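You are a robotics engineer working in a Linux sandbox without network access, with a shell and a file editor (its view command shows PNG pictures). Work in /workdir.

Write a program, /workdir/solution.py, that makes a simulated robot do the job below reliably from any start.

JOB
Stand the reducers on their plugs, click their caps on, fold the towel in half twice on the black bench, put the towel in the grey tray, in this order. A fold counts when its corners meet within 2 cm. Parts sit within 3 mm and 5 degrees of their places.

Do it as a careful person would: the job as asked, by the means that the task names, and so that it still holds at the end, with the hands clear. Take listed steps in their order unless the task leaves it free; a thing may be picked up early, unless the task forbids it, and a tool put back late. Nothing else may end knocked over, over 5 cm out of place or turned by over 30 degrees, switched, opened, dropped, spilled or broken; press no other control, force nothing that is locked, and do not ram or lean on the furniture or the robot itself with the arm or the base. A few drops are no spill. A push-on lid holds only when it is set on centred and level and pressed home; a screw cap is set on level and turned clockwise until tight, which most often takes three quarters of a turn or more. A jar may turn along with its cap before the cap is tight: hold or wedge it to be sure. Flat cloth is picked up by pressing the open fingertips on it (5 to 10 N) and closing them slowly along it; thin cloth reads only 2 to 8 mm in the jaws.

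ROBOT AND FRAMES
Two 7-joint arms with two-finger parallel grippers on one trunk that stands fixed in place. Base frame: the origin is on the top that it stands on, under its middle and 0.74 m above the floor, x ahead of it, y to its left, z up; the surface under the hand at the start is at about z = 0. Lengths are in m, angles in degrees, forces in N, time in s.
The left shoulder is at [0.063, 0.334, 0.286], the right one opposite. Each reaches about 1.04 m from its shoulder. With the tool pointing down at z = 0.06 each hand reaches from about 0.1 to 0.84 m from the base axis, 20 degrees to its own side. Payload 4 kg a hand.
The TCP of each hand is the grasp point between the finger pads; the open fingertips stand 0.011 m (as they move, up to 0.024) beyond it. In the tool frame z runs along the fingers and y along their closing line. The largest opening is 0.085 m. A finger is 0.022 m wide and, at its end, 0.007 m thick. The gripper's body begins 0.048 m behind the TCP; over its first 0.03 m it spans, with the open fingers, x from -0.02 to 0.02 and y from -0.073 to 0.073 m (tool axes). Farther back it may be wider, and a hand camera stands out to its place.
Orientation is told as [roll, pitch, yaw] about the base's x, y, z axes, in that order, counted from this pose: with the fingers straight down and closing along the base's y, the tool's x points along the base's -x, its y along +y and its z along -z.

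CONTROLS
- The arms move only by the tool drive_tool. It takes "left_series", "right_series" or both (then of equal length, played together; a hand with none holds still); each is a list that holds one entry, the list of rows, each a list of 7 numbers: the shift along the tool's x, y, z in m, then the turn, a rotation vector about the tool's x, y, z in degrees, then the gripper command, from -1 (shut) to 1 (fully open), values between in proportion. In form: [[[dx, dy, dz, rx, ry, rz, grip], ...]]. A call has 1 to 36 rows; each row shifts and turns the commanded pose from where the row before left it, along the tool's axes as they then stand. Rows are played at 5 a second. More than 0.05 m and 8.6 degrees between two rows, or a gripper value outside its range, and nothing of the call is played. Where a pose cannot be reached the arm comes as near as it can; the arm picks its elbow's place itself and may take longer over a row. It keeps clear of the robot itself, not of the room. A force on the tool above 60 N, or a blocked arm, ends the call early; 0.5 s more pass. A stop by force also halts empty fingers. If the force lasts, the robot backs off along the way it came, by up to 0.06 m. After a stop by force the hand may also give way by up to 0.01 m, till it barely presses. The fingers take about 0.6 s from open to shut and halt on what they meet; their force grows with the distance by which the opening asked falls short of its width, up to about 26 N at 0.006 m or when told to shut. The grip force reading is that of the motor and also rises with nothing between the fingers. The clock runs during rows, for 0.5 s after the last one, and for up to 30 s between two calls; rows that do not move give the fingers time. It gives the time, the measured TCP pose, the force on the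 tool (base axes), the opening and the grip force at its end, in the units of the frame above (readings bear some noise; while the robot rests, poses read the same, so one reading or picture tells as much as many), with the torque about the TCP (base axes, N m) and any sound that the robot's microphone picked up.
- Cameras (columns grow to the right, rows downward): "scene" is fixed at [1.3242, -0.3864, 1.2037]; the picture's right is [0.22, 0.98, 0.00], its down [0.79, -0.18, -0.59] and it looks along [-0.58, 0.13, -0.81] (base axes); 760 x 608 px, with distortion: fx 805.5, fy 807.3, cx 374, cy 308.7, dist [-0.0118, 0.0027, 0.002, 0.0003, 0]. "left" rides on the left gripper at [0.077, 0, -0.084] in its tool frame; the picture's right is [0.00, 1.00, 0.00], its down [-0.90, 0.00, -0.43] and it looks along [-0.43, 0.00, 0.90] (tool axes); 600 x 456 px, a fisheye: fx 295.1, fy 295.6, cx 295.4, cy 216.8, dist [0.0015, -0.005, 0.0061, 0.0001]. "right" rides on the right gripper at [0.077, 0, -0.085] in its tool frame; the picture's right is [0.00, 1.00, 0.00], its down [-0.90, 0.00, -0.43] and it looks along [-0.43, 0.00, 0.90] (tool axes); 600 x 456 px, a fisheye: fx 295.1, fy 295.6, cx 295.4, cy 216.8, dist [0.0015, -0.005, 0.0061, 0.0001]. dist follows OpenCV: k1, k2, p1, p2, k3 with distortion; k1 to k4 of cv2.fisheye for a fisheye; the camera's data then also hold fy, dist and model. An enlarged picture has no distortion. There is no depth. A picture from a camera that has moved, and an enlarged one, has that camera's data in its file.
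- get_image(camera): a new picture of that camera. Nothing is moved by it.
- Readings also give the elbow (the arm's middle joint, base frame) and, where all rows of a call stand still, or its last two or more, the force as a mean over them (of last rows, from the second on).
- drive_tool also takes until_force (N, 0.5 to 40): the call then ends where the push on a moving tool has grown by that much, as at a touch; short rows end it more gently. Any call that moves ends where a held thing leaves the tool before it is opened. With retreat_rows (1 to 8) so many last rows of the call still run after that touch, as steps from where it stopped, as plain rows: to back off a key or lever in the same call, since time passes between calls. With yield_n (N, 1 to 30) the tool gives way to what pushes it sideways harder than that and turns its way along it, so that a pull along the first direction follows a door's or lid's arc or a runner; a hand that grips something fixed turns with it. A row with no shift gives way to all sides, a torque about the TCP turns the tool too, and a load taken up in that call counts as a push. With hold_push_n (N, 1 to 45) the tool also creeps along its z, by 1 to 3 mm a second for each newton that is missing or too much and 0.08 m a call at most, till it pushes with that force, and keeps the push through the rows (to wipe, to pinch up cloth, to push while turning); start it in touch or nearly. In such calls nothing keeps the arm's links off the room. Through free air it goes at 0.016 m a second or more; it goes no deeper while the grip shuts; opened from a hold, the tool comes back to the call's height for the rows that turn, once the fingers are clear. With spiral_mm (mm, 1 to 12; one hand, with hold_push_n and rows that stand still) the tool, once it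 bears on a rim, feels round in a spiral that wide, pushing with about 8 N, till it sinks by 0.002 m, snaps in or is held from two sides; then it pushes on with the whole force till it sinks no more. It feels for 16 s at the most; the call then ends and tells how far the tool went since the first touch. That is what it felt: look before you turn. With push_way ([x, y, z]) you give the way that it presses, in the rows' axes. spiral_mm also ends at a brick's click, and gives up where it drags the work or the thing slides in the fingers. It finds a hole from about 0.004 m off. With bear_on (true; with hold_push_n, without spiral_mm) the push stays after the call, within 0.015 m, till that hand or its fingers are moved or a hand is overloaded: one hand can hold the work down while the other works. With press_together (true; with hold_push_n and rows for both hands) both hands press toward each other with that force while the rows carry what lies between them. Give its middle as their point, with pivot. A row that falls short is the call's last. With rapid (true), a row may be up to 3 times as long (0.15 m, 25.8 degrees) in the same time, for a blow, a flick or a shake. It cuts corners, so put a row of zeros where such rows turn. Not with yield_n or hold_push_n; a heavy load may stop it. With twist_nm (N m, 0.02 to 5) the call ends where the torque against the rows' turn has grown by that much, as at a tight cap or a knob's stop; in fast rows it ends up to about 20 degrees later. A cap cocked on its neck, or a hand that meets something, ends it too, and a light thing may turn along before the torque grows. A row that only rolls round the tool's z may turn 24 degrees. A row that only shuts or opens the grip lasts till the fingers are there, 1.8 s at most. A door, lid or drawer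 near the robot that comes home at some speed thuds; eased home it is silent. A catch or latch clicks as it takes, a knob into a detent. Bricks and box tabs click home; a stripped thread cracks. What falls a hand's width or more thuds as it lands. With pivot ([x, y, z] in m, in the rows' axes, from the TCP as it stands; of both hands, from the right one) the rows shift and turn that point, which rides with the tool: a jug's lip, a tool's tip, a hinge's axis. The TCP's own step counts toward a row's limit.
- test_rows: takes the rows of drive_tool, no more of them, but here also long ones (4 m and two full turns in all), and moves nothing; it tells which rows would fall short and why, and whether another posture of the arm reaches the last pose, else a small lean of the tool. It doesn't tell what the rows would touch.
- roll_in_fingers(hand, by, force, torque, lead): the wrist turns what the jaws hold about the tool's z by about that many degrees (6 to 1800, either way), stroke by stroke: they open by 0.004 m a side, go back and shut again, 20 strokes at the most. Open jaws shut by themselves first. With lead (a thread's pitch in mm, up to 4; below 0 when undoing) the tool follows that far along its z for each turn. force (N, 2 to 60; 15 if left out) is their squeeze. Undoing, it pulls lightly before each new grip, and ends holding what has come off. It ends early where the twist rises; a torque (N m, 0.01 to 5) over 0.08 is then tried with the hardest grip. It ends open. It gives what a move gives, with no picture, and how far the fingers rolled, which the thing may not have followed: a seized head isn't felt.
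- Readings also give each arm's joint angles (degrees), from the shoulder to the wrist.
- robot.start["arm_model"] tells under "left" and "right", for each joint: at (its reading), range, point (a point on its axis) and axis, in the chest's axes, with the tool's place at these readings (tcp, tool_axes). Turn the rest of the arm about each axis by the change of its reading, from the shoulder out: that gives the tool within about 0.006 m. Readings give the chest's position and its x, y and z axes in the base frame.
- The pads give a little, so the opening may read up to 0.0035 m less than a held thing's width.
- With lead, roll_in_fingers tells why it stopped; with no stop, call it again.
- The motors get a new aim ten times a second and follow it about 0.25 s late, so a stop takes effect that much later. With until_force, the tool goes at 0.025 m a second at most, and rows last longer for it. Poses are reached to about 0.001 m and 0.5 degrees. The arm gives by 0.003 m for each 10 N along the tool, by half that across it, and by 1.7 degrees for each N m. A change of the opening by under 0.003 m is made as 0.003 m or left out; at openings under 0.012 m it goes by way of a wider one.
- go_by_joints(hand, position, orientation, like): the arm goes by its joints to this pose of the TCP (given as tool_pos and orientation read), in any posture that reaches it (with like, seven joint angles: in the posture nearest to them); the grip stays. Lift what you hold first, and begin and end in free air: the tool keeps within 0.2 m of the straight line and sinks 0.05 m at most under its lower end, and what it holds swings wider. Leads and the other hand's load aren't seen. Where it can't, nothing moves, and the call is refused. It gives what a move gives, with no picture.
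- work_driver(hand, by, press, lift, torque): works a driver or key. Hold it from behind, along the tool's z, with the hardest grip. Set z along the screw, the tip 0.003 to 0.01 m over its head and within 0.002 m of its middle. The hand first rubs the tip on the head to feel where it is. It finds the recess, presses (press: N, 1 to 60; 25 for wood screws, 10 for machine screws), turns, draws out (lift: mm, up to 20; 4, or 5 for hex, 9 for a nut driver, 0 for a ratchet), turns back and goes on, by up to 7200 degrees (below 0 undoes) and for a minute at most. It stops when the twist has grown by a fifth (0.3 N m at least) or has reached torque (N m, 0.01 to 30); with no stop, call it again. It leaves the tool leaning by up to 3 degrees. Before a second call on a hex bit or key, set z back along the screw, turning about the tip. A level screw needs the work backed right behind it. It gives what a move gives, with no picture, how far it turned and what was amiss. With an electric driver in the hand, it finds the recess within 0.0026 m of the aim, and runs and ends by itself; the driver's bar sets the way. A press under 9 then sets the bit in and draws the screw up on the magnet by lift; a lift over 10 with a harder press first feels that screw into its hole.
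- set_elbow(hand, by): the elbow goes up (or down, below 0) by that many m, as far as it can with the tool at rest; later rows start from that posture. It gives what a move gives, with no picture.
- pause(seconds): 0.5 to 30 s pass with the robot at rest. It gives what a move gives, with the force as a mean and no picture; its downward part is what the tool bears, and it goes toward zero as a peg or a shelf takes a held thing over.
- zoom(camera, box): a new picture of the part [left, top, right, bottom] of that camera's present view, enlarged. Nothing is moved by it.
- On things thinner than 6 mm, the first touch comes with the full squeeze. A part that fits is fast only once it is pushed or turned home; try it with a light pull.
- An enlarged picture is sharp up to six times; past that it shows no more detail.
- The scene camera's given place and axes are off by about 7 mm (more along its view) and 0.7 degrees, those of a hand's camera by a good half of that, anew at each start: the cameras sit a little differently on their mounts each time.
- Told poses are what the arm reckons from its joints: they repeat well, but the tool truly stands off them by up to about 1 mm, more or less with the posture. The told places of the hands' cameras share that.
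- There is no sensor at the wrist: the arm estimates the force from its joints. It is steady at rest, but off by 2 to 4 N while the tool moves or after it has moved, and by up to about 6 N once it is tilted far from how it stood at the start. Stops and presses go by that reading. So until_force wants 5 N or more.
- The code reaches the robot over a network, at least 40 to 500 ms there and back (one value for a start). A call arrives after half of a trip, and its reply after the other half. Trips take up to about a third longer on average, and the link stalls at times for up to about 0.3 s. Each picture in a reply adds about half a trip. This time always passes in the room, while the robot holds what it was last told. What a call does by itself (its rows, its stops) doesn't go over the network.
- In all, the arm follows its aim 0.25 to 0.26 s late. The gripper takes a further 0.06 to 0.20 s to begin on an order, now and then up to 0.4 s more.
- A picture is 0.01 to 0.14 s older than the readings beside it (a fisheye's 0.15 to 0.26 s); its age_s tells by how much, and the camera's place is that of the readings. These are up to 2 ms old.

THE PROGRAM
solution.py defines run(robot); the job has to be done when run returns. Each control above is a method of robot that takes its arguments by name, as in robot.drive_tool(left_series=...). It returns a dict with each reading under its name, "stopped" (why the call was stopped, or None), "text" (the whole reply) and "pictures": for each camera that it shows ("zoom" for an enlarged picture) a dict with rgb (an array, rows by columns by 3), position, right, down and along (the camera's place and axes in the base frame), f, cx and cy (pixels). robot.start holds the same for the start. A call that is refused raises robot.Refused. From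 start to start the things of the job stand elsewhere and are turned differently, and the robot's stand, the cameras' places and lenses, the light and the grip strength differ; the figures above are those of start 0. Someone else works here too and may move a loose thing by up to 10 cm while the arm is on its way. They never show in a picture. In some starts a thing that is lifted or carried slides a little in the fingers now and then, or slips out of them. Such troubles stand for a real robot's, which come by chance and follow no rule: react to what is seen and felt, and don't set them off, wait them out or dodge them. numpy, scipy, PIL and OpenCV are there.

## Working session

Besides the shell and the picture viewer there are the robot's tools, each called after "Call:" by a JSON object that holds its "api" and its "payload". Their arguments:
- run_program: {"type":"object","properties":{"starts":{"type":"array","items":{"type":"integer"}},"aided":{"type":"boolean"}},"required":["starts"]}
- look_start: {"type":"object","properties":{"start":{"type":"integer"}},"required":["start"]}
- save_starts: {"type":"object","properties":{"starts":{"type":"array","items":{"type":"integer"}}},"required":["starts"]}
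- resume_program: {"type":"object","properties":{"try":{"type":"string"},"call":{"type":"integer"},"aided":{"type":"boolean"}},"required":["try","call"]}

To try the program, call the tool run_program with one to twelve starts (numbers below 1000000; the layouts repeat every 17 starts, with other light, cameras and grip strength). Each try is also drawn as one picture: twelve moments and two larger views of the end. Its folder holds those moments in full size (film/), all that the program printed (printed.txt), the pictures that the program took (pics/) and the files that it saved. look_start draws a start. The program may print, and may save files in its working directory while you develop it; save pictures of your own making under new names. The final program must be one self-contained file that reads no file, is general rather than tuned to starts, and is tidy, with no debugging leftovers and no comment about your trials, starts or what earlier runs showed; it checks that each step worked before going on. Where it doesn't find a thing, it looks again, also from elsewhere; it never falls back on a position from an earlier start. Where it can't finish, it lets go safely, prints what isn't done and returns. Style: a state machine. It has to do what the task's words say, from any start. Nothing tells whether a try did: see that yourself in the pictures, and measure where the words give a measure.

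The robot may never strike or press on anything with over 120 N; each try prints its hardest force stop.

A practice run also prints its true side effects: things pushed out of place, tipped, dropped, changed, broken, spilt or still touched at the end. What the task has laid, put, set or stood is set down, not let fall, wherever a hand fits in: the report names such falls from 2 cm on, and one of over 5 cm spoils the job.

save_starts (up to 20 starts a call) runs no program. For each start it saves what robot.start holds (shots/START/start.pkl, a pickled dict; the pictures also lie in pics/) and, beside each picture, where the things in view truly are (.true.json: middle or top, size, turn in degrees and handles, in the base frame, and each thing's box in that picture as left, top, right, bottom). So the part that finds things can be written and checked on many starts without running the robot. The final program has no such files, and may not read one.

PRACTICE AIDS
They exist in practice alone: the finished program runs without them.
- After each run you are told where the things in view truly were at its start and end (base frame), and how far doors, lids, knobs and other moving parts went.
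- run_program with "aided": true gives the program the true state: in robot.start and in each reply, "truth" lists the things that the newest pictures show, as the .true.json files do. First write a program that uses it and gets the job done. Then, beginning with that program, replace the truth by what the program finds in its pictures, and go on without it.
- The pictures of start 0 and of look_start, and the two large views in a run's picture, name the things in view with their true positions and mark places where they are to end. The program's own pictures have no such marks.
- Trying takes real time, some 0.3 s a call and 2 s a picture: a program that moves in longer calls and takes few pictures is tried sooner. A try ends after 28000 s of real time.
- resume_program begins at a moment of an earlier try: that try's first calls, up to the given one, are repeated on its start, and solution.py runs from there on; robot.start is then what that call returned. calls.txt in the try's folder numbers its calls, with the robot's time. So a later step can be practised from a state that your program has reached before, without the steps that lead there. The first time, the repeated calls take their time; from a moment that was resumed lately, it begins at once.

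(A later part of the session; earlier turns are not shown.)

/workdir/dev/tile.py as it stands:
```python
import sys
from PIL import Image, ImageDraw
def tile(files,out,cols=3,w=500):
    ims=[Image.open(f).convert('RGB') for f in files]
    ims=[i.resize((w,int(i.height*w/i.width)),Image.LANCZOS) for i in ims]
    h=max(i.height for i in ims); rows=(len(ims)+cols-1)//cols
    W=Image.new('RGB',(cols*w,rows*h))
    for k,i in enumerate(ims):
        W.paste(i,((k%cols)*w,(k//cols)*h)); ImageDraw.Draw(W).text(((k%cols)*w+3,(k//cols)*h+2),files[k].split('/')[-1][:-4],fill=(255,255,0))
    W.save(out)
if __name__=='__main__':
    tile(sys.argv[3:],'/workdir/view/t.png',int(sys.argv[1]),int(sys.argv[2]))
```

```bash
cd /workdir/runs/046_start0; cat dbg.txt | cut -c1-330; ls
```

```text
layout 0
== round 0 395 (2)
    [survey] [[0.435 -0.160 0.010] [0.350 -0.189 0.001] [0.306 -0.098 0.023] [0.370 0.016 0.001]] sides [0.090 0.103 0.133 0.188] diag [0.144 0.206] open 0.270 top 0.054
  outline 1 area 0.276 hidden 0 [[[0.350 0.039] 1.6] [[0.399 -0.006] 1.6] [[0.247 -0.139] 2.5] [[0.241 -0.018] 3.0] [[0.441 -0.090] 3.6] [[0.406 -0.204] 7.3]]
  tip right [0.350 0.039] 1.6 1.7 [0.350 0.012 0.026 270.2 0.000 0.000]
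    [hover] [[0.435 -0.160 0.010] [0.350 -0.189 0.001] [0.306 -0.098 0.023] [0.370 0.016 0.001]] sides [0.090 0.103 0.133 0.188] diag [0.144 0.206] open 0.270 top 0.054
  pressed r [0.351 0.013 0.024 270.5 0.200 -0.400] [-0.100 -1.4 6.6]
  pinched [right] [2.7]
    [pinch] [[0.435 -0.160 0.010] [0.350 -0.189 0.001] [0.288 -0.083 0.019] [0.351 0.017 0.001]] sides [0.090 0.124 0.120 0.196] diag [0.166 0.206] open 0.290 top 0.054
  drawn [0.390 0.058 0.493 135.1 -0.703 9.8] miss [0.035 1.3 -0.349] 2.4 None
    [hung] [[0.402 0.029 0.108] [0.388 0.137 0.043] [0.408 -0.024 0.260] [0.402 0.062 0.445]] sides [0.127 0.271 0.204 0.339] diag [0.161 0.409] open 0.150 top 0.480
  drawn [0.676 -0.222 0.114 135.2 0.000 0.000] miss [0.314 0.635 -0.400] 2.4 None
    [drawn] [[0.472 -0.084 0.001] [0.478 0.091 0.002] [0.644 -0.179 0.001] [0.687 -0.208 0.073]] sides [0.175 0.317 0.089 0.258] diag [0.196 0.372] open 0.400 top 0.101
  outline 2 area 0.252 hidden 75 [[[0.477 0.088] 0.245] [[0.391 -0.041] 1.9] [[0.419 0.048] 3.3]]
  tip left [0.477 0.088] 0.245 -24.1 [0.474 0.062 0.026 82.8 0.000 0.000]
    [hover] [[0.472 -0.084 0.001] [0.478 0.091 0.002] [0.644 -0.179 0.001] [0.687 -0.208 0.073]] sides [0.175 0.317 0.089 0.258] diag [0.196 0.372] open 0.400 top 0.101
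  pressed l [0.474 0.061 0.023 82.7 -0.200 0.000] [-1.1 3.0 6.8]
  pinched [] [0.000]
    [pinch] [[0.475 -0.085 0.001] [0.484 0.094 0.001] [0.645 -0.181 0.001] [0.688 -0.208 0.072]] sides [0.179 0.319 0.087 0.256] diag [0.195 0.371] open 0.400 top 0.101
  pressed l [0.476 0.057 0.022 82.8 0.400 0.200] [-1.2 1.9 6.8]
  pinched [left] [2.7]
    [pinch] [[0.478 -0.086 0.001] [0.479 0.090 0.029] [0.645 -0.181 0.001] [0.688 -0.208 0.073]] sides [0.178 0.319 0.088 0.253] diag [0.192 0.367] open 0.370 top 0.101
  length 0.384
  lay 0.118 [0.524 -0.035 45.1] 0.384
  carried [0.305 -0.255 0.279 135.1 0.382] miss [0.386 -0.695 -0.600 -0.002 -2.1] [2.7 2.4] None
    [hang] [[0.215 -0.216 0.074] [0.169 -0.086 0.292] [0.383 -0.329 0.089] [0.445 -0.373 0.264]] sides [0.258 0.382 0.191 0.337] diag [0.203 0.399] open 0.180 top 0.297
  carried [0.524 -0.034 0.009 135.3 0.385] miss [-0.028 0.943 1.5 0.236 0.716] [2.7 2.4] None
    [laid] [[0.314 -0.125 0.002] [0.389 0.135 0.021] [0.471 -0.228 0.001] [0.661 -0.166 0.003]] sides [0.271 0.373 0.200 0.349] diag [0.188 0.406] open 0.540 top 0.035
    [free] [[0.314 -0.125 0.002] [0.375 0.132 0.009] [0.472 -0.228 0.001] [0.659 -0.165 0.003]] sides [0.264 0.373 0.197 0.347] diag [0.189 0.411] open 0.550 top 0.033
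== round 1 472 (153)
    [survey] [[0.314 -0.125 0.002] [0.375 0.132 0.009] [0.472 -0.228 0.001] [0.659 -0.165 0.003]] sides [0.264 0.373 0.197 0.347] diag [0.189 0.411] open 0.550 top 0.033
  outline 3 area 0.541 hidden 0 [[[0.474 -0.226] 0.175] [[0.318 -0.124] 0.286] [[0.687 -0.168] 3.8] [[0.632 -0.207] 5.9] [[0.365 0.081] 19.7] [[0.376 0.135] 83.8]]
  edge [0.376 0.135] [0.318 -0.124] 0.265 doubt 7.9 strain 0.947 cost 8.8 1.0
    [hover] [[0.314 -0.125 0.002] [0.375 0.132 0.009] [0.472 -0.228 0.001] [0.659 -0.165 0.003]] sides [0.264 0.373 0.197 0.347] diag [0.189 0.411] open 0.550 top 0.033
    [hover] [[0.314 -0.125 0.002] [0.375 0.132 0.009] [0.472 -0.228 0.001] [0.659 -0.165 0.003]] sides [0.264 0.373 0.197 0.347] diag [0.189 0.411] open 0.550 top 0.033
  pressed l [0.388 0.110 0.022 115.2 0.300 0.000] [-0.500 2.7 6.9] r [0.341 -0.109 0.023 212.5 0.100 0.100] [0.100 0.100 5.6]
  pinched [left right] [3.3 2.7]
    [pinch] [[0.329 -0.116 0.036] [0.379 0.132 0.019] [0.469 -0.227 0.001] [0.652 -0.161 0.003]] sides [0.254 0.371 0.195 0.328] diag [0.182 0.401] open 0.520 top 0.048
    [pinch] [[0.329 -0.116 0.036] [0.379 0.132 0.019] [0.469 -0.227 0.001] [0.652 -0.161 0.003]] sides [0.254 0.371 0.195 0.328] diag [0.182 0.401] open 0.520 top 0.048
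  lay 2.8 [0.291 -0.248 225.1] 0.221
  carried [0.597 0.058 0.403 134.7 0.221] miss [0.312 -0.819 0.377 -0.389 0.129] [3.3 2.7] None
    [hang] [[0.668 -0.037 0.419] [0.497 0.140 0.406] [0.507 0.188 0.080] [0.671 -0.005 0.061]] sides [0.246 0.330 0.254 0.359] diag [0.438 0.413] open 0.120 top 0.432
  carried [0.290 -0.248 0.008 135.6 0.216] miss [-0.692 -0.397 0.208 0.554 -5.0] [3.3 2.7] None
    [laid] [[0.368 -0.337 0.026] [0.191 -0.169 0.012] [0.409 0.113 0.001] [0.570 -0.076 0.001]] sides [0.244 0.357 0.248 0.331] diag [0.453 0.390] open 0.840 top 0.040
    [free] [[0.363 -0.351 0.018] [0.183 -0.156 0.003] [0.409 0.114 0.001] [0.570 -0.076 0.001]] sides [0.266 0.352 0.249 0.345] diag [0.468 0.395] open 0.870 top 0.032
== round 2 521 (245)
    [survey] [[0.363 -0.351 0.018] [0.182 -0.157 0.003] [0.409 0.114 0.001] [0.570 -0.076 0.001]] sides [0.266 0.354 0.249 0.345] diag [0.468 0.396] open 0.870 top 0.032
  outline 4 area 0.778 hidden 153 [[[0.369 -0.355] 1.0] [[0.411 0.112] 3.5] [[0.186 -0.152] 7.1]]
  edge [0.186 -0.152] [0.369 -0.355] 0.273 doubt 7.1 strain 2.6 cost 10.5 1.0
  edge [0.186 -0.152] [0.369 -0.355] 0.273 doubt 7.1 strain 2.7 cost 8.5 1.0
    [hover] [[0.363 -0.351 0.018] [0.182 -0.157 0.003] [0.409 0.114 0.001] [0.570 -0.076 0.001]] sides [0.266 0.354 0.249 0.345] diag [0.468 0.396] open 0.870 top 0.032
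    [hover] [[0.363 -0.351 0.018] [0.182 -0.157 0.003] [0.409 0.114 0.001] [0.570 -0.076 0.001]] sides [0.266 0.354 0.249 0.345] diag [0.468 0.396] open 0.870 top 0.032
  pressed l [0.206 -0.171 0.024 137.5 0.200 0.300] [-1.3 2.3 5.1] r [0.367 -0.328 0.023 93.9 0.200 0.200] [0.000 0.000 5.0]
  pinched [left right] [3.6 3.3]
    [pinch] [[0.368 -0.341 0.041] [0.190 -0.156 0.033] [0.393 0.108 0.001] [0.560 -0.079 0.001]] sides [0.257 0.335 0.251 0.327] diag [0.451 0.379] open 0.840 top 0.041
    [pinch] [[0.368 -0.341 0.041] [0.190 -0.156 0.033] [0.393 0.108 0.001] [0.560 -0.079 0.001]] sides [0.257 0.335 0.251 0.327] diag [0.451 0.379] open 0.830 top 0.041
  lay 3.0 [0.291 -0.248 225.1] 0.221
  carried [0.597 0.058 0.403 136.1 0.223] miss [0.598 -1.2 -0.300 1.0 2.0] [3.6 3.3] None
    [hang] [[0.671 -0.037 0.420] [0.501 0.149 0.419] [0.505 0.163 0.059] [0.719 -0.008 0.077]] sides [0.252 0.360 0.275 0.348] diag [0.445 0.435] open 0.110 top 0.424
  carried [0.291 -0.248 0.006 135.1 0.220] miss [0.325 -0.132 -1.6 -0.029 -0.872] [3.6 3.3] None
    [laid] [[0.371 -0.339 0.028] [0.202 -0.161 0.032] [0.406 0.112 0.001] [0.569 -0.078 0.001]] sides [0.245 0.342 0.250 0.329] diag [0.453 0.378] open 0.820 top 0.032
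    [free] [[0.374 -0.349 0.024] [0.173 -0.170 0.008] [0.406 0.112 0.001] [0.569 -0.078 0.001]] sides [0.270 0.366 0.250 0.335] diag [0.463 0.407] open 0.890 top 0.024
== round 3 577 (332)
    [survey] [[0.374 -0.349 0.024] [0.173 -0.170 0.008] [0.406 0.112 0.001] [0.569 -0.078 0.001]] sides [0.270 0.366 0.250 0.335] diag [0.463 0.407] open 0.890 top 0.024
  outline 5 area 0.788 hidden 157 [[[0.375 -0.358] 2.4] [[0.172 -0.172] 6.5]]
  edge [0.172 -0.172] [0.375 -0.358] 0.275 doubt 8.1 strain 2.7 cost 9.5 1.0
  edge [0.172 -0.172] [0.375 -0.358] 0.275 doubt 8.1 strain 2.8 cost 9.5 1.0
    [hover] [[0.374 -0.349 0.024] [0.173 -0.170 0.008] [0.406 0.112 0.001] [0.569 -0.078 0.001]] sides [0.270 0.366 0.250 0.335] diag [0.463 0.407] open 0.890 top 0.024
    [hover] [[0.374 -0.349 0.024] [0.173 -0.170 0.008] [0.406 0.112 0.001] [0.569 -0.078 0.001]] sides [0.270 0.366 0.250 0.335] diag [0.463 0.407] open 0.890 top 0.024
  pressed l [0.198 -0.180 0.023 164.5 0.000 0.200] [-1.3 3.0 5.3] r [0.371 -0.332 0.023 277.4 0.000 0.000] [0.200 -0.200 5.7]
  pinched [left right] [2.7 3.6]
    [pinch] [[0.371 -0.347 0.044] [0.181 -0.178 0.008] [0.405 0.107 0.001] [0.563 -0.088 0.001]] sides [0.257 0.363 0.251 0.325] diag [0.457 0.393] open 0.830 top 0.044
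    [pinch] [[0.371 -0.347 0.044] [0.181 -0.178 0.008] [0.405 0.107 0.001] [0.563 -0.088 0.001]] sides [0.257 0.363 0.251 0.325] diag [0.457 0.393] open 0.840 top 0.044
  lay 2.9 [0.259 -0.216 225.1] 0.226
  carried [0.565 0.091 0.401 135.6 0.224] miss [0.715 0.476 -1.7 0.496 -2.5] [2.7 3.6] None
    [hang] [[0.637 -0.008 0.423] [0.469 0.172 0.392] [0.517 0.197 0.041] [0.680 0.007 0.084]] sides [0.248 0.355 0.254 0.342] diag [0.450 0.408] open 0.140 top 0.423
  carried [0.260 -0.216 0.007 134.8 0.229] miss [0.973 -0.178 -1.4 -0.254 2.5] [2.7 3.6] None
    [laid] [[0.342 -0.313 0.033] [0.161 -0.136 0.001] [0.412 0.138 0.001] [0.538 -0.073 0.001]] sides [0.255 0.372 0.246 0.312] diag [0.458 0.382] open 0.810 top 0.033
    [free] [[0.335 -0.319 0.028] [0.145 -0.139 0.001] [0.412 0.138 0.001] [0.538 -0.073 0.001]] sides [0.263 0.385 0.246 0.320] diag [0.464 0.399] open 0.860 top 0.028
== round 4 634 (415)
    [survey] [[0.335 -0.319 0.028] [0.145 -0.139 0.001] [0.412 0.138 0.001] [0.538 -0.073 0.001]] sides [0.263 0.385 0.246 0.320] diag [0.464 0.399] open 0.860 top 0.028
  outline 6 area 0.709 hidden 141 [[[0.147 -0.138] 2.3] [[0.341 -0.331] 5.4]]
calls.txt
dbg.txt
film
film.png
outline_01.png
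outline_02.png
outline_03.png
outline_04.png
outline_05.png
outline_06.png
pics
printed.txt
solution.py
```

```bash
cd /workdir; python3 dev/tile.py 3 560 runs/046_start0/outline_0*.png; ls runs/046_start0/pics | tr '\n' ' '
```

```text
315_right.json 315_right.png 316_scene.json 316_scene.png 319_right.json 319_right.png 320_scene.json 320_scene.png 323_right.json 323_right.png 331_right.json 331_right.png 333_scene.json 333_scene.png 336_left.json 336_left.png 337_scene.json 337_scene.png 339_left.json 339_left.png 347_left.json 347_left.png 357_left.json 357_left.png 359_scene.json 359_scene.png 361_scene.json 361_scene.png 364_scene.json 364_scene.png 367_right.json 367_right.png 369_right.json 369_right.png 370_scene.json 370_scene.png 373_left.json 373_left.png 374_right.json 374_right.png 382_left.json 382_left.png 383_right.json 383_right.png 386_scene.json 386_scene.png 388_scene.json 388_scene.png 391_scene.json 391_scene.png 394_right.json 394_right.png 396_right.json 396_right.png 398_right.json 398_right.png 399_scene.json 399_scene.png 402_left.json 402_left.png 403_right.json 403_right.png 411_left.json 411_left.png 412_right.json 412_right.png 415_scene.json 415_scene.png 417_scene.json 417_scene.png 420_scene.json 420_scene.png 423_right.json 423_right.png 425_right.json 425_right.png 427_right.json 427_right.png 428_scene.json 428_scene.png 431_left.json 431_left.png 432_right.json 432_right.png 440_left.json 440_left.png 441_right.json 441_right.png 443_scene.json 443_scene.png 445_scene.json 445_scene.png 448_scene.json 448_scene.png 451_right.json 451_right.png 453_right.json 453_right.png 455_right.json 455_right.png 456_scene.json 456_scene.png 
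```

View /workdir/view/t.png

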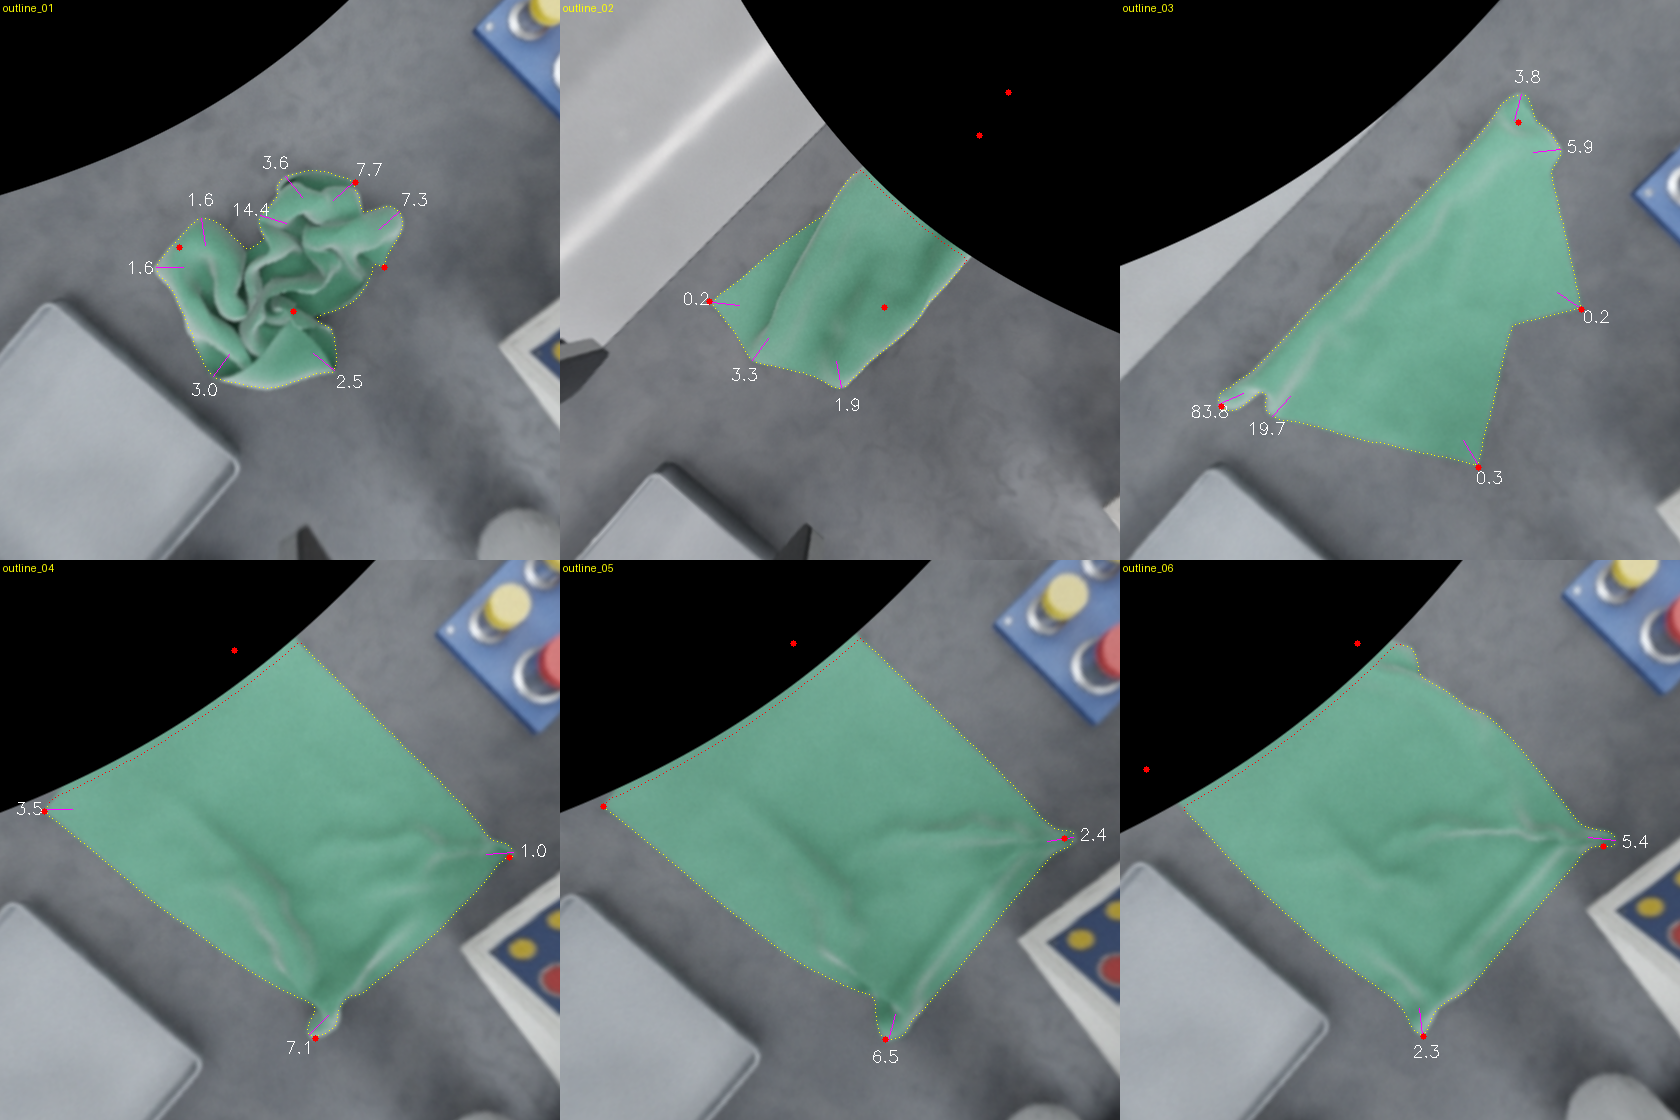

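```bash
cd /workdir; for f in dev/e1[0-9].py dev/e2[0-6].py; do echo "## $f $(wc -l < $f)"; done | tr '\n' ' '; echo; for d in runs/0[0-3]*; do n=$(grep -c . $d/dbg.txt 2>/dev/null); echo -n "$(basename $d):$n "; done; echo; cat dev/e24.py | head -120
```

```text
## dev/e10.py 17 ## dev/e11.py 16 ## dev/e12.py 21 ## dev/e13.py 21 ## dev/e14.py 20 ## dev/e15.py 20 ## dev/e16.py 20 ## dev/e17.py 19 ## dev/e18.py 19 ## dev/e19.py 30 ## dev/e20.py 16 ## dev/e21.py 18 ## dev/e22.py 22 ## dev/e23.py 16 ## dev/e24.py 14 ## dev/e25.py 18 ## dev/e26.py 29 
002_start4: 003_start1: 004_start1: 005_start1: 006_start1: 007_start1: 008_start1:90 009_start1:72 010_start1:20 011_start1:29 012_start1:23 013_start1:26 014_start1:7 015_start1:15 016_start1:16 017_start1:24 018_start1:16 019_start1:18 020_start1:18 021_start1:18 022_start1:19 023_start1:9 024_start1:11 025_start1:21 026_start1:23 027_start1:7 028_start1:36 029_start1:2 030_start1:10 031_start1:9 032_start1:12 033_start1:7 034_start1:9 035_start1:15 036_start1:8 037_start1:11 038_start1:15 039_start1:10 

def run(robot):
    body = dev_body(robot)
    P = {h: body.pose(h) for h in HANDS}
    leg, mid, a0, gap = pair(P)
    way = 225; u = -0.40
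    def show(n): dbg(n, frame(corners(body), way, (body.place('left') + body.place('right'))[:2] / 2)[[0, 3, 2, 1]].T.round())
    def go(legs, g=0.001, **k): return duo2(body, P, [(uv(u, v), 135, z, gap + g, 0, way) for v, z in legs], **k)
    for z in (0.012, 0.03):
        go([(0.48, 0.16)], speed=0.12, rest=0)
        go([(0.48, z)], speed=0.12, rest=2); show('hang'); say(body, ''); pics(body)
        go([(0.39, z)], speed=0.08, rest=0); show('mid'); pics(body)
        go([(0.26, z), (0.24, 0.01)], speed=0.08); show('laid'); pics(body)
    release(body, 0.03); show('free'); pics(body); meet(corners(body))
```

```bash
cd /workdir; cat dev/crop.py; python3 - <<'E'
import cv2,numpy as np
ims=[cv2.imread('runs/046_start0/pics/%s_scene.png'%n) for n in ('386','388','391','399')]
ims=[cv2.resize(i[60:420,230:680],None,fx=1.7,fy=1.7,interpolation=cv2.INTER_CUBIC) for i in ims]
cv2.imwrite('view/t.png',np.vstack([np.hstack(ims[:2]),np.hstack(ims[2:])]))
E
```

```text
import sys,glob
from PIL import Image, ImageDraw
R=sorted(glob.glob('/workdir/runs/*'))[-1]
fs=[f for f in sorted(glob.glob(R+'/pics/*.png')) if int(f.split('/')[-1].split('_')[0])>int(sys.argv[1]) and 'scene' not in f]
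cols=int(sys.argv[2]); box=tuple(map(int,sys.argv[3].split(','))) if len(sys.argv)>3 else (100,170,500,330)
w,h=box[2]-box[0],box[3]-box[1]
W=Image.new('RGB',(cols*w,(len(fs)+cols-1)//cols*h))
for k,f in enumerate(fs):
    W.paste(Image.open(f).crop(box),(k%cols*w,k//cols*h)); ImageDraw.Draw(W).text((k%cols*w+3,k//cols*h+2),f.split('/')[-1][:-4],fill=(255,255,0))
W.save('/workdir/view/t.png')
```

View /workdir/view/t.png

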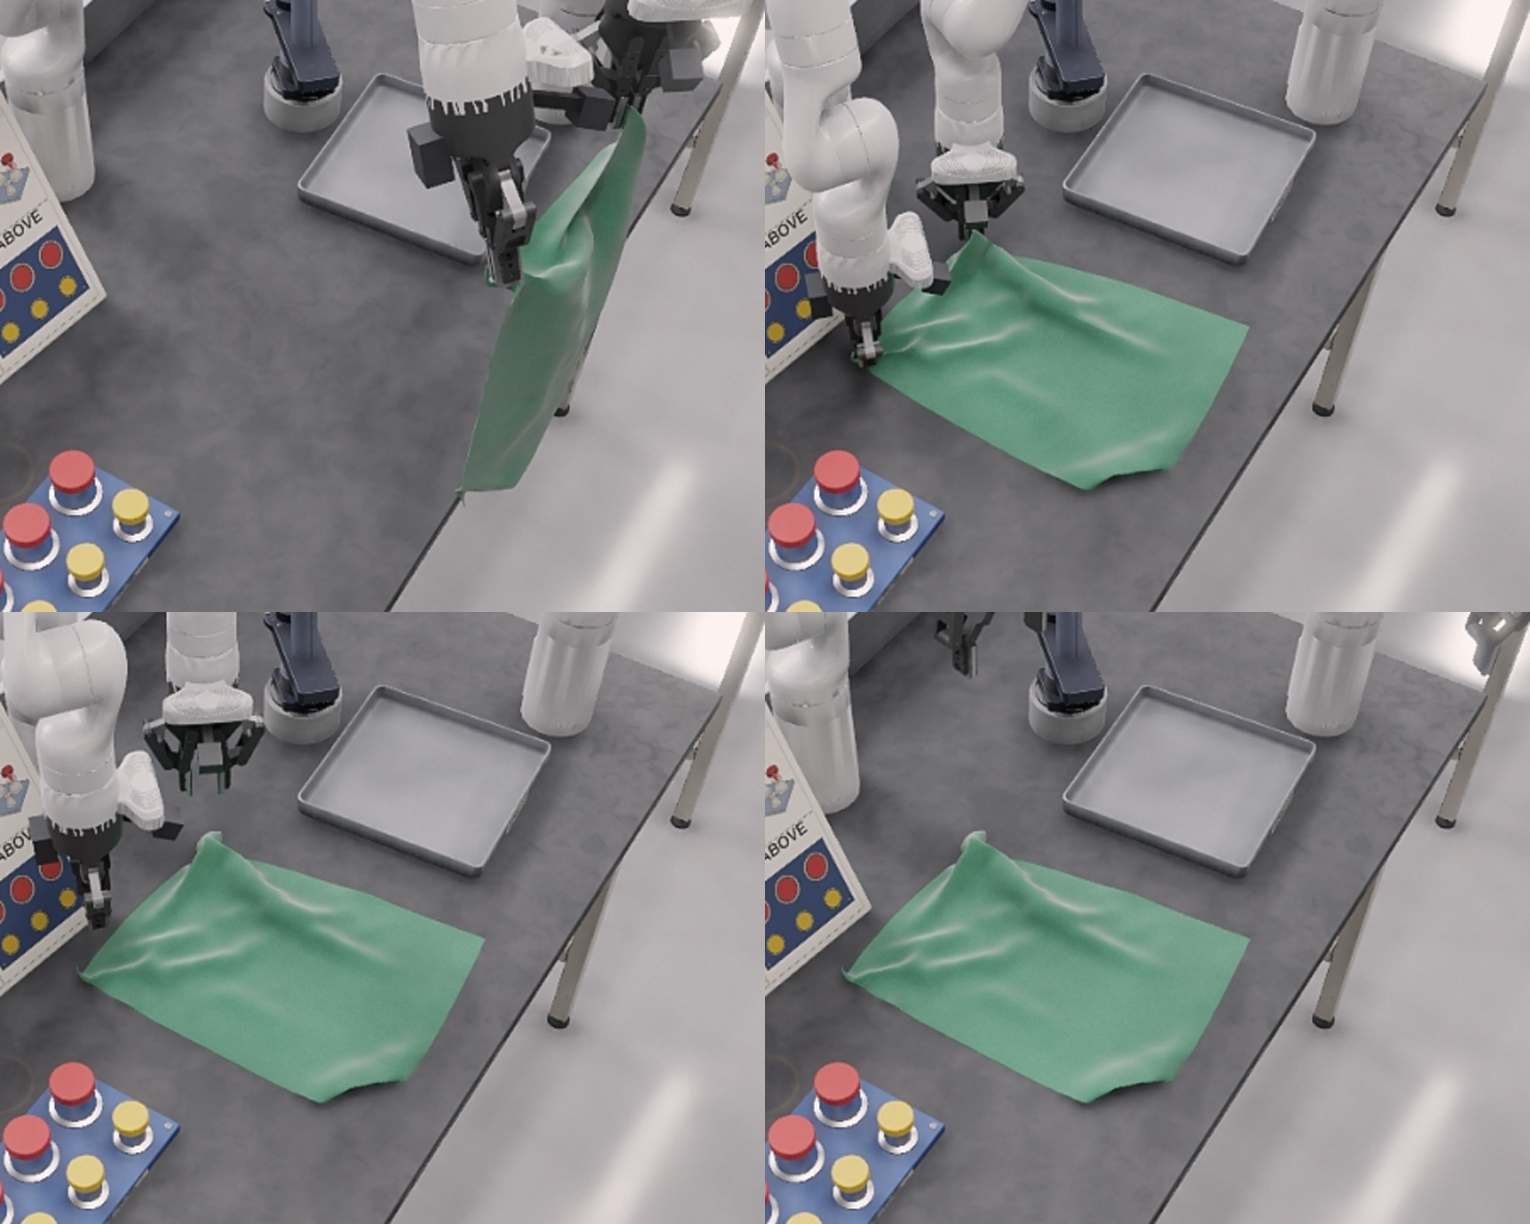

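```bash
cd /workdir; for n in 008 009 010 011 012 013; do echo "## $n: $(head -c 200 runs/${n}_start1/calls.txt | head -2 | tr '\n' ' ' | cut -c1-120) $(wc -l < runs/${n}_start1/calls.txt)"; done; for f in 6 7 8 9 10; do echo "#### e$f"; cat dev/e$f.py | cut -c1-220; done | head -130
```

```text
## 008: 1 5.0 s drive_tool 2 10.4 s drive_tool  263
## 009: 1 5.0 s drive_tool 2 10.4 s drive_tool  291
## 010: 1 5.0 s drive_tool 2 10.4 s drive_tool  293
## 011: 1 5.0 s drive_tool 2 10.4 s drive_tool  330
## 012: 1 5.0 s drive_tool 2 10.4 s drive_tool  324
## 013: 1 5.0 s drive_tool 2 10.4 s drive_tool  423
#### e6

def run(robot):
    body = dev_body(robot)
    c = corners(body)
    P = take(body, {'left': 1, 'right': 0})
    towel(body); towel(body, 'left'); towel(body, 'right')
    yl, yr = P['left'][3], P['right'][3]
    def leg(v, z, gap=0.26): return (np.r_[uv(-0.43 + gap / 2, v), z], np.r_[uv(-0.43 - gap / 2, v), z], yl, yr)
    duo(body, [leg(0.3, 0.15, 0.24), leg(0.2, 0.4, 0.24)], speed=0.15, rest=3)
    towel(body)
    duo(body, [leg(0.0, 0.4)], speed=0.1, rest=5)
    towel(body)
    duo(body, [leg(0.1, 0.30)], speed=0.1, rest=0)
    towel(body)
    duo(body, [leg(0.25, 0.14), leg(0.39, 0.012)], speed=0.12)
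    towel(body); towel(body, 'left'); towel(body, 'right')
    body.grip({h: 0.02 for h in HANDS})
    body.move({h: raised(body.pose(h), 0.15) for h in HANDS})
    park(body, 'left'); top(body, 'right', uv(-0.43, 0.27))
#### e7

def run(robot):
    body = dev_body(robot)
    park(body, 'right')
    P = take(body, {'left': 0})
    body.move({'left': shifted(P['left'], [0.07, 0.03, 0])}, speed=0.1)
    body.move({'left': shifted(body.pose('left'), [-0.015, 0.0, -0.005])}, speed=0.1)
    body.grip({'left': 0.03}); body.lift('left', 0.1); towel(body); park(body, 'left')
    P = take(body, {'left': 1, 'right': 0})
    towel(body); towel(body, 'left'); towel(body, 'right')
    yl, yr = P['left'][3], P['right'][3]
    d = P['left'][:2] - P['right'][:2]; a0 = bearing(d); gap = norm(d); dbg(a0, gap)
    def leg(mid, ang, z, gap): return (np.r_[mid + heading(ang) * gap / 2, z], np.r_[mid - heading(ang) * gap / 2, z], yl + ang - a0, yr + ang - a0)
    duo(body, [leg(uv(-0.35, 0.15), a0, 0.15, gap), leg(uv(-0.43, 0.15), 90, 0.4, gap), leg(uv(-0.43, 0.0), 135, 0.4, gap)], speed=0.15, rest=3)
    towel(body)
    for k in range(8):
        if (body.force('right') - body.force('left'))[:2] @ heading(135) > 4: break
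        gap += 0.008
        duo(body, [leg(uv(-0.43, 0.0), 135, 0.4, gap)], speed=0.1, rest=2)
    gap -= 0.012; dbg(gap)
    towel(body)
    duo(body, [leg(uv(-0.43, 0.11), 135, 0.30, gap)], speed=0.1, rest=0)
    towel(body)
    duo(body, [leg(uv(-0.43, 0.25), 135, 0.15, gap), leg(uv(-0.43, 0.39), 135, 0.008, gap)], speed=0.12)
    towel(body); towel(body, 'left'); towel(body, 'right')
    body.grip({h: 0.02 for h in HANDS})
    body.move({h: raised(body.pose(h), 0.15) for h in HANDS})
    park(body, 'left'); top(body, 'right', uv(-0.43, 0.27))
#### e8

def run(robot):
    body = dev_body(robot)
    body.elbow_up('right')
    P = take(body, {'left': 2})
    body.move({'left': shifted(P['left'], 0.06 * heading(150))}, speed=0.1)
    P = take(body, {'right': 3}); P['left'] = body.pose('left')
    towel(body); towel(body, 'left'); towel(body, 'right')
    yl, yr = P['left'][3], P['right'][3]
    d = P['left'][:2] - P['right'][:2]; a0 = bearing(d); gap = norm(d); dbg(a0, gap)
    def leg(mid, ang, z, gap): return (np.r_[mid + heading(ang) * gap / 2, z], np.r_[mid - heading(ang) * gap / 2, z], yl + ang - a0, yr + ang - a0)
    duo(body, [leg(uv(-0.42, 0.2), 135, 0.2, gap), leg(uv(-0.42, 0.36), 135, 0.4, gap)], speed=0.15, rest=3)
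    gap = stretch(body, gap, lambda g: leg(uv(-0.42, 0.36), 135, 0.4, g))
    duo(body, [leg(uv(-0.42, 0.45), 135, 0.39, gap)], speed=0.1, rest=3)
    towel(body)
    duo(body, [leg(uv(-0.42, 0.35), 135, 0.30, gap), leg(uv(-0.42, 0.2), 135, 0.14, gap), leg(uv(-0.42, 0.07), 135, 0.02, gap), leg(uv(-0.42, 0.05), 135, 0.008, gap)], speed=0.12)
    towel(body); towel(body, 'left'); towel(body, 'right')
    body.grip({h: 0.02 for h in HANDS})
    body.move({h: raised(body.pose(h), 0.15) for h in HANDS})
    park(body, 'left'); top(body, 'right', uv(-0.43, 0.27))
#### e9

def run(robot):
    body = dev_body(robot)
    c0 = corners(body)
    P = take(body, {'left': 1, 'right': 0})
    towel(body, 'left'); c = towel(body, 'right')
    A = [P['left'][:2], P['right'][:2]]; Y = np.array([P['left'][3], P['right'][3]])
    ax = unit(c[2, :2] - c[1, :2] + c[3, :2] - c[0, :2]); side = unit(A[0] - A[1]); gap = norm(A[0] - A[1])
    mid = (c[2, :2] + c[3, :2]) / 2 - 0.012 * ax
    B = [mid + side * gap / 2, mid - side * gap / 2]
    Y1 = Y + [-90, 90]
    Y1 = Y + [90, -90]
    dbg(Y, Y1, [bis(c0, k) for k in range(4)])
    arch(body, A, B, Y, Y + 0.5 * (Y1 - Y), 0.14, upto=0.7); towel(body); towel(body, 'left'); towel(body, 'right')
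    arch(body, A, B, Y, Y + 0.5 * (Y1 - Y), 0.14, start=0.7); meet(towel(body)); towel(body, 'left'); towel(body, 'right')
    release(body)
    meet(towel(body)); towel(body, 'left'); towel(body, 'right')
    park(body, 'left'); top(body, 'right', uv(-0.43, 0.17))
#### e10

def run(robot):
    body = dev_body(robot)
    c0 = corners(body)
    ax = unit(c0[2, :2] - c0[1, :2] + c0[3, :2] - c0[0, :2]); side = unit(c0[1, :2] - c0[0, :2])
    P = pinch2(body, {'left': (c0[1, :2] - 0.013 * side, bearing(ax)), 'right': (c0[0, :2] + 0.013 * side, bearing(ax))}, 0.04, 0.016, False, 8, 0.2)
    towel(body, 'left'); c = towel(body, 'right')
    A = [P['left'][:2], P['right'][:2]]; Y = np.array([P['left'][3], P['right'][3]])
    gap = norm(A[0] - A[1])
    mid = (c[2, :2] + c[3, :2]) / 2 - 0.016 * ax
    B = [mid + side * gap / 2, mid - side * gap / 2]
    dbg(Y, gap)
    arch(body, A, B, Y, Y, 0.14, upto=0.7); towel(body); towel(body, 'left'); towel(body, 'right')
    arch(body, A, B, Y, Y, 0.14, start=0.7); meet(towel(body)); towel(body, 'left'); towel(body, 'right')
    release(body)
    meet(towel(body)); towel(body, 'left'); towel(body, 'right')
    park(body, 'left'); top(body, 'right', uv(-0.43, 0.17))
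```

```bash
cd /workdir; grep -n "def take" -A22 dev/hx.py | cut -c1-200 | head -60; grep -n "def pinch2" -A22 dev/hx.py | cut -c1-200; tail -14 runs/009_start1/dbg.txt | cut -c1-260; ls runs/009_start1/pics | tail -12 | tr '\n' ' '; ls runs/008_start1/pics | tail -6 | tr '\n' ' '
```

```text
91:def take(body, K, over=0.2):
92-    todo = dict(K)
93-    for inset, opening in ((0.012, 0.04), (0.014, 0.055), (0.02, 0.06)):
94-        c = corners(body)
95-        pinch2(body, {h: (c[k, :2], bis(c, k)) for h, k in todo.items()}, opening, inset, False, 8, over)
96-        todo = {h: k for h, k in todo.items() if body.width(h) < 0.0007}
97-        over = 0.05
98-        if not todo: break
99-    return {h: body.pose(h) for h in K}
100-
101-def stretch(body, gap, leg):
102-    for k in range(10):
103-        d = unit(body.place('left') - body.place('right'))
104-        if (body.force('right') - body.force('left')) @ d > 5: break
105-        gap += 0.008
106-        duo(body, [leg(gap)], speed=0.1, rest=2)
107-    dbg('gap', gap - 0.012)
108-    return gap - 0.012
109-
110-def meet(c):
111-    dbg('   meet 0-3', (c[0] - c[3]) * 1e3, '1-2', (c[1] - c[2]) * 1e3, '0-1', (c[0] - c[1]) * 1e3, '3-2', (c[3] - c[2]) * 1e3, 'max %.1f' % (1e3 * norm(c[:, None] - c).max()))
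112-
113-def arch(body, A, B, Y0, Y1, apex, end=0.008, speed=0.12, upto=1.0, start=0.0):
68:def pinch2(body, where, opening=0.03, inset=0.008, keep=True, force=6, over=0.12):
69-    """where: hand -> (xy, inward direction in degrees[, yaw]); the inner finger stays put"""
70-    P = {h: upright(body, h, np.r_[w[0] + inset * heading(w[1]), tip_reach(opening) + 0.0015], w[1] + 90) for h, w in where.items()}
71-    for h, w in where.items():
72-        if len(w) > 2: P[h][3] = w[2]
73-    body.move({h: [raised(body.pose(h), max(over, body.place(h)[2])), raised(P[h], over), raised(P[h], 0.04), P[h]] for h in P}, openings={h: opening for h in P})
74-    body.move({h: shifted(body.pose(h), heading(where[h][1]) * opening / 2 * keep) for h in P}, openings={h: 0.0 for h in P}, least=5, hold_push_n=force)
75-    say(body, 'shut', list(P))
76-    body.move({h: raised(body.pose(h), 0.04) for h in P})
77-    return {h: body.pose(h) for h in P}
78-
79-def bis(c, k): return bearing(unit(c[k - 1, :2] - c[k, :2]) + unit(c[(k + 1) % 4, :2] - c[k, :2]))
80-
81-def duo(body, legs, **k):
82-    """legs: list of (left xyz, right xyz, left yaw, right yaw)"""
83-    def p(h, xyz, yaw):
84-        o = grid(np.arange(-50., 51, 5), np.arange(-50., 51, 5)).reshape(-1, 2)
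85-        poses = np.c_[np.tile(np.r_[xyz, yaw], (len(o), 1)), o]
86-        poses[:, :3] -= tool_axes(poses)[..., 2] * 0.024
87-        return poses[(norm(o) + 3000 * np.maximum(0.008 - body.arm(h, poses)[2], 0)).argmin()]
88-    body.move({'left': [p('left', l[0], l[2]) for l in legs], 'right': [p('right', l[1], l[3]) for l in legs]}, **k)
89-    say(body, 'duo')
90-
389.7 (316) lifted l [0.397 -0.063 0.041 179.9 0.200 -0.100] F [-1.9 0.000 -1.0] w4.5  
  towel [[0.434 -0.218 0.023] [0.375 -0.267 0.001] [0.365 -0.205 0.028] [0.405 -0.062 0.001]] sides [0.080 0.068 0.151 0.160] diag [0.070 0.207] {'centre': [0.388, -0.147, 0.02], 'top_z': 0.053, 'lies_open': 0.24}
392.8 (327) both l [0.363 -0.029 0.360 179.9 -0.100 0.100] F [-0.500 -0.100 -0.400] w4.5 r [0.438 -0.212 0.361 224.8 0.300 -0.100] F [-1.4 0.400 1.1] w4.0  
  towel [[0.432 -0.231 0.338] [0.426 -0.282 0.284] [0.369 -0.135 0.211] [0.383 -0.008 0.307]] sides [0.075 0.174 0.160 0.230] diag [0.171 0.278] {'centre': [0.391, -0.134, 0.298], 'top_z': 0.365, 'lies_open': 0.22}
394.2 (332) both l [0.357 -0.013 0.360 180.4 -0.100 0.100] F [-0.100 -0.900 0.900] w4.5 r [0.443 -0.227 0.359 224.9 -0.400 -0.100] F [-1.4 0.200 2.3] w4.0  
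  towel [[0.438 -0.246 0.336] [0.431 -0.293 0.282] [0.374 -0.131 0.238] [0.383 0.023 0.313]] sides [0.072 0.177 0.172 0.276] diag [0.164 0.321] {'centre': [0.391, -0.142, 0.301], 'top_z': 0.363, 'lies_open': 0.29}
395.5 (336) both l [0.354 -0.005 0.360 179.9 0.100 -0.300] F [0.800 -3.4 -0.200] w4.5 r [0.447 -0.234 0.359 225.0 0.100 0.600] F [-1.2 5.2 1.0] w4.0  
  towel [[0.441 -0.253 0.335] [0.435 -0.295 0.279] [0.381 -0.127 0.239] [0.382 0.027 0.311]] sides [0.070 0.181 0.170 0.287] diag [0.169 0.328] {'centre': [0.395, -0.141, 0.3], 'top_z': 0.363, 'lies_open': 0.29}
397.2 (342) both l [0.463 0.040 0.341 179.8 0.100 -0.400] F [1.0 -5.0 0.800] w4.5 r [0.557 -0.190 0.340 225.3 0.200 0.000] F [-2.6 5.4 2.6] w4.0  
400.8 (353) both l [0.228 -0.058 0.051 180.1 0.600 -0.700] F [6.1 -4.3 20.3] w4.5 r [0.318 -0.291 0.041 224.8 0.000 0.000] F [-1.6 5.9 0.000] w4.0  
  towel [[0.312 -0.309 0.016] [0.317 -0.347 0.001] [0.323 -0.140 0.014] [0.260 -0.016 0.007]] sides [0.041 0.207 0.139 0.298] diag [0.169 0.336] {'centre': [0.29, -0.186, 0.016], 'top_z': 0.048, 'lies_open': 0.24}
405.5 (364) both l [0.211 -0.031 0.239 180.1 -0.500 1.000] F [-1.6 0.100 -0.800] w50.5 r [0.326 -0.312 0.250 225.1 -0.100 -0.500] F [1.0 2.1 1.4] w50.0  
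  towel [[0.406 -0.335 0.012] [0.305 -0.360 0.001] [0.323 -0.141 0.012] [0.258 -0.015 0.005]] sides [0.105 0.220 0.142 0.353] diag [0.211 0.348] {'centre': [0.292, -0.19, 0.014], 'top_z': 0.058, 'lies_open': 0.32}
  towel [[0.406 -0.335 0.012] [0.305 -0.360 0.001] [0.323 -0.141 0.012] [0.258 -0.015 0.005]] sides [0.105 0.220 0.142 0.353] diag [0.211 0.348] {'centre': [0.292, -0.19, 0.014], 'top_z': 0.058, 'lies_open': 0.32}
319_scene.json 319_scene.png 321_scene.json 321_scene.png 323_scene.json 323_scene.png 326_scene.json 326_scene.png 329_scene.json 329_scene.png 330_right.json 330_right.png 278_right.json 278_right.png 288_right.json 288_right.png 301_right.json 301_right.png 
```

```bash
cd /workdir; python3 - <<'E'
import cv2,numpy as np
L=['402_left','403_right','411_left','412_right','373_left','382_left']
ims=[cv2.imread('runs/046_start0/pics/%s.png'%n) for n in L]
ims=[cv2.resize(i[110:330,150:450],None,fx=1.8,fy=1.8,interpolation=cv2.INTER_CUBIC) for i in ims]
for i,n in zip(ims,L): cv2.putText(i,n,(5,15),0,0.5,(0,255,255))
cv2.imwrite('view/t.png',np.vstack([np.hstack(ims[0::2]),np.hstack(ims[1::2])]))
E
sed -n 375,400p runs/046_start0/calls.txt | tr '\n' ';'
```

```text
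375 577.2 s get_image;376 581.9 s drive_tool;377 587.0 s drive_tool;378 587.2 s get_image;379 589.4 s drive_tool;380 589.6 s get_image;381 591.6 s drive_tool;382 591.8 s get_image;383 592.4 s get_image;384 596.3 s drive_tool;385 600.4 s drive_tool;386 600.5 s get_image;387 600.8 s get_image;388 602.1 s drive_tool;389 603.4 s drive_tool;390 604.9 s drive_tool;391 607.5 s drive_tool;392 608.4 s drive_tool;393 614.1 s drive_tool;394 615.0 s drive_tool;395 615.1 s get_image;396 615.4 s get_image;397 623.0 s drive_tool;398 623.1 s get_image;399 630.3 s drive_tool;400 630.4 s get_image;
```

View /workdir/view/t.png

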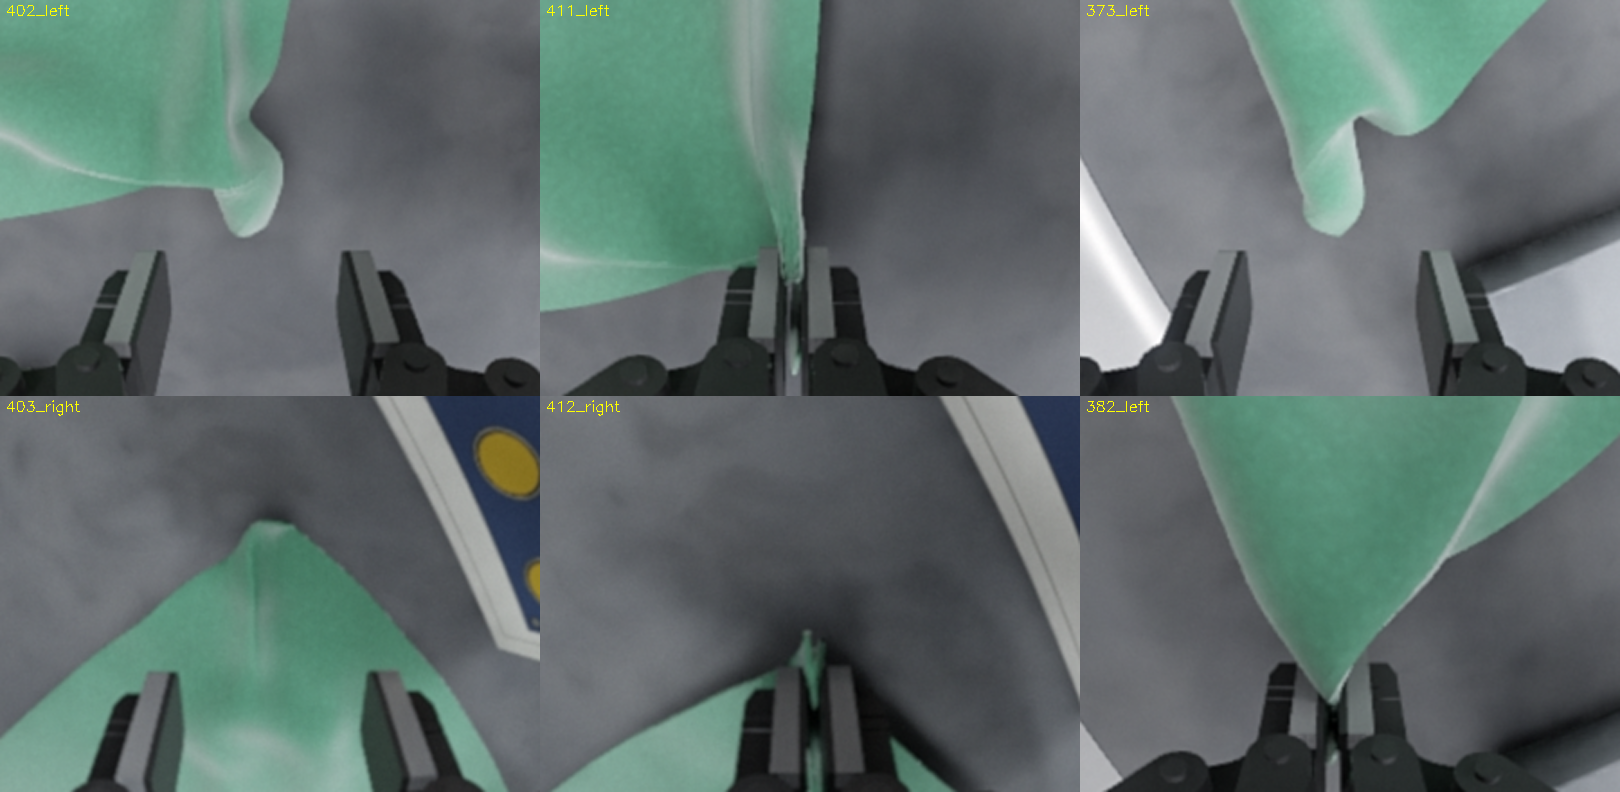

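```bash
cd /workdir; awk '$2>425 && $2<525' runs/046_start0/calls.txt | tr '\n' ';' | sed 's/drive_tool/d/g;s/get_image/g/g;s/ s / /g'
```

```text
292 425.7 d;293 428.4 d;294 428.5 g;295 428.9 g;296 431.9 d;297 432.1 g;298 433.5 d;299 434.7 d;300 436.2 d;301 438.1 d;302 439.4 d;303 440.5 d;304 441.4 d;305 441.5 g;306 442.7 d;307 443.7 d;308 445.0 d;309 446.4 d;310 448.9 d;311 449.8 d;312 455.4 d;313 456.3 d;314 456.5 g;315 462.8 d;316 462.9 g;317 468.3 d;318 468.4 g;319 470.0 d;320 471.6 d;321 471.8 g;322 475.8 d;323 479.6 d;324 479.8 g;325 482.0 d;326 482.2 g;327 482.6 g;328 485.6 d;329 488.9 d;330 489.1 g;331 489.3 g;332 490.7 d;333 492.0 d;334 493.4 d;335 495.3 d;336 496.2 d;337 501.9 d;338 502.7 d;339 502.9 g;340 503.1 g;341 509.9 d;342 510.0 g;343 517.2 d;344 517.3 g;345 518.9 d;346 520.8 d;347 520.9 g;348 524.9 d;
```

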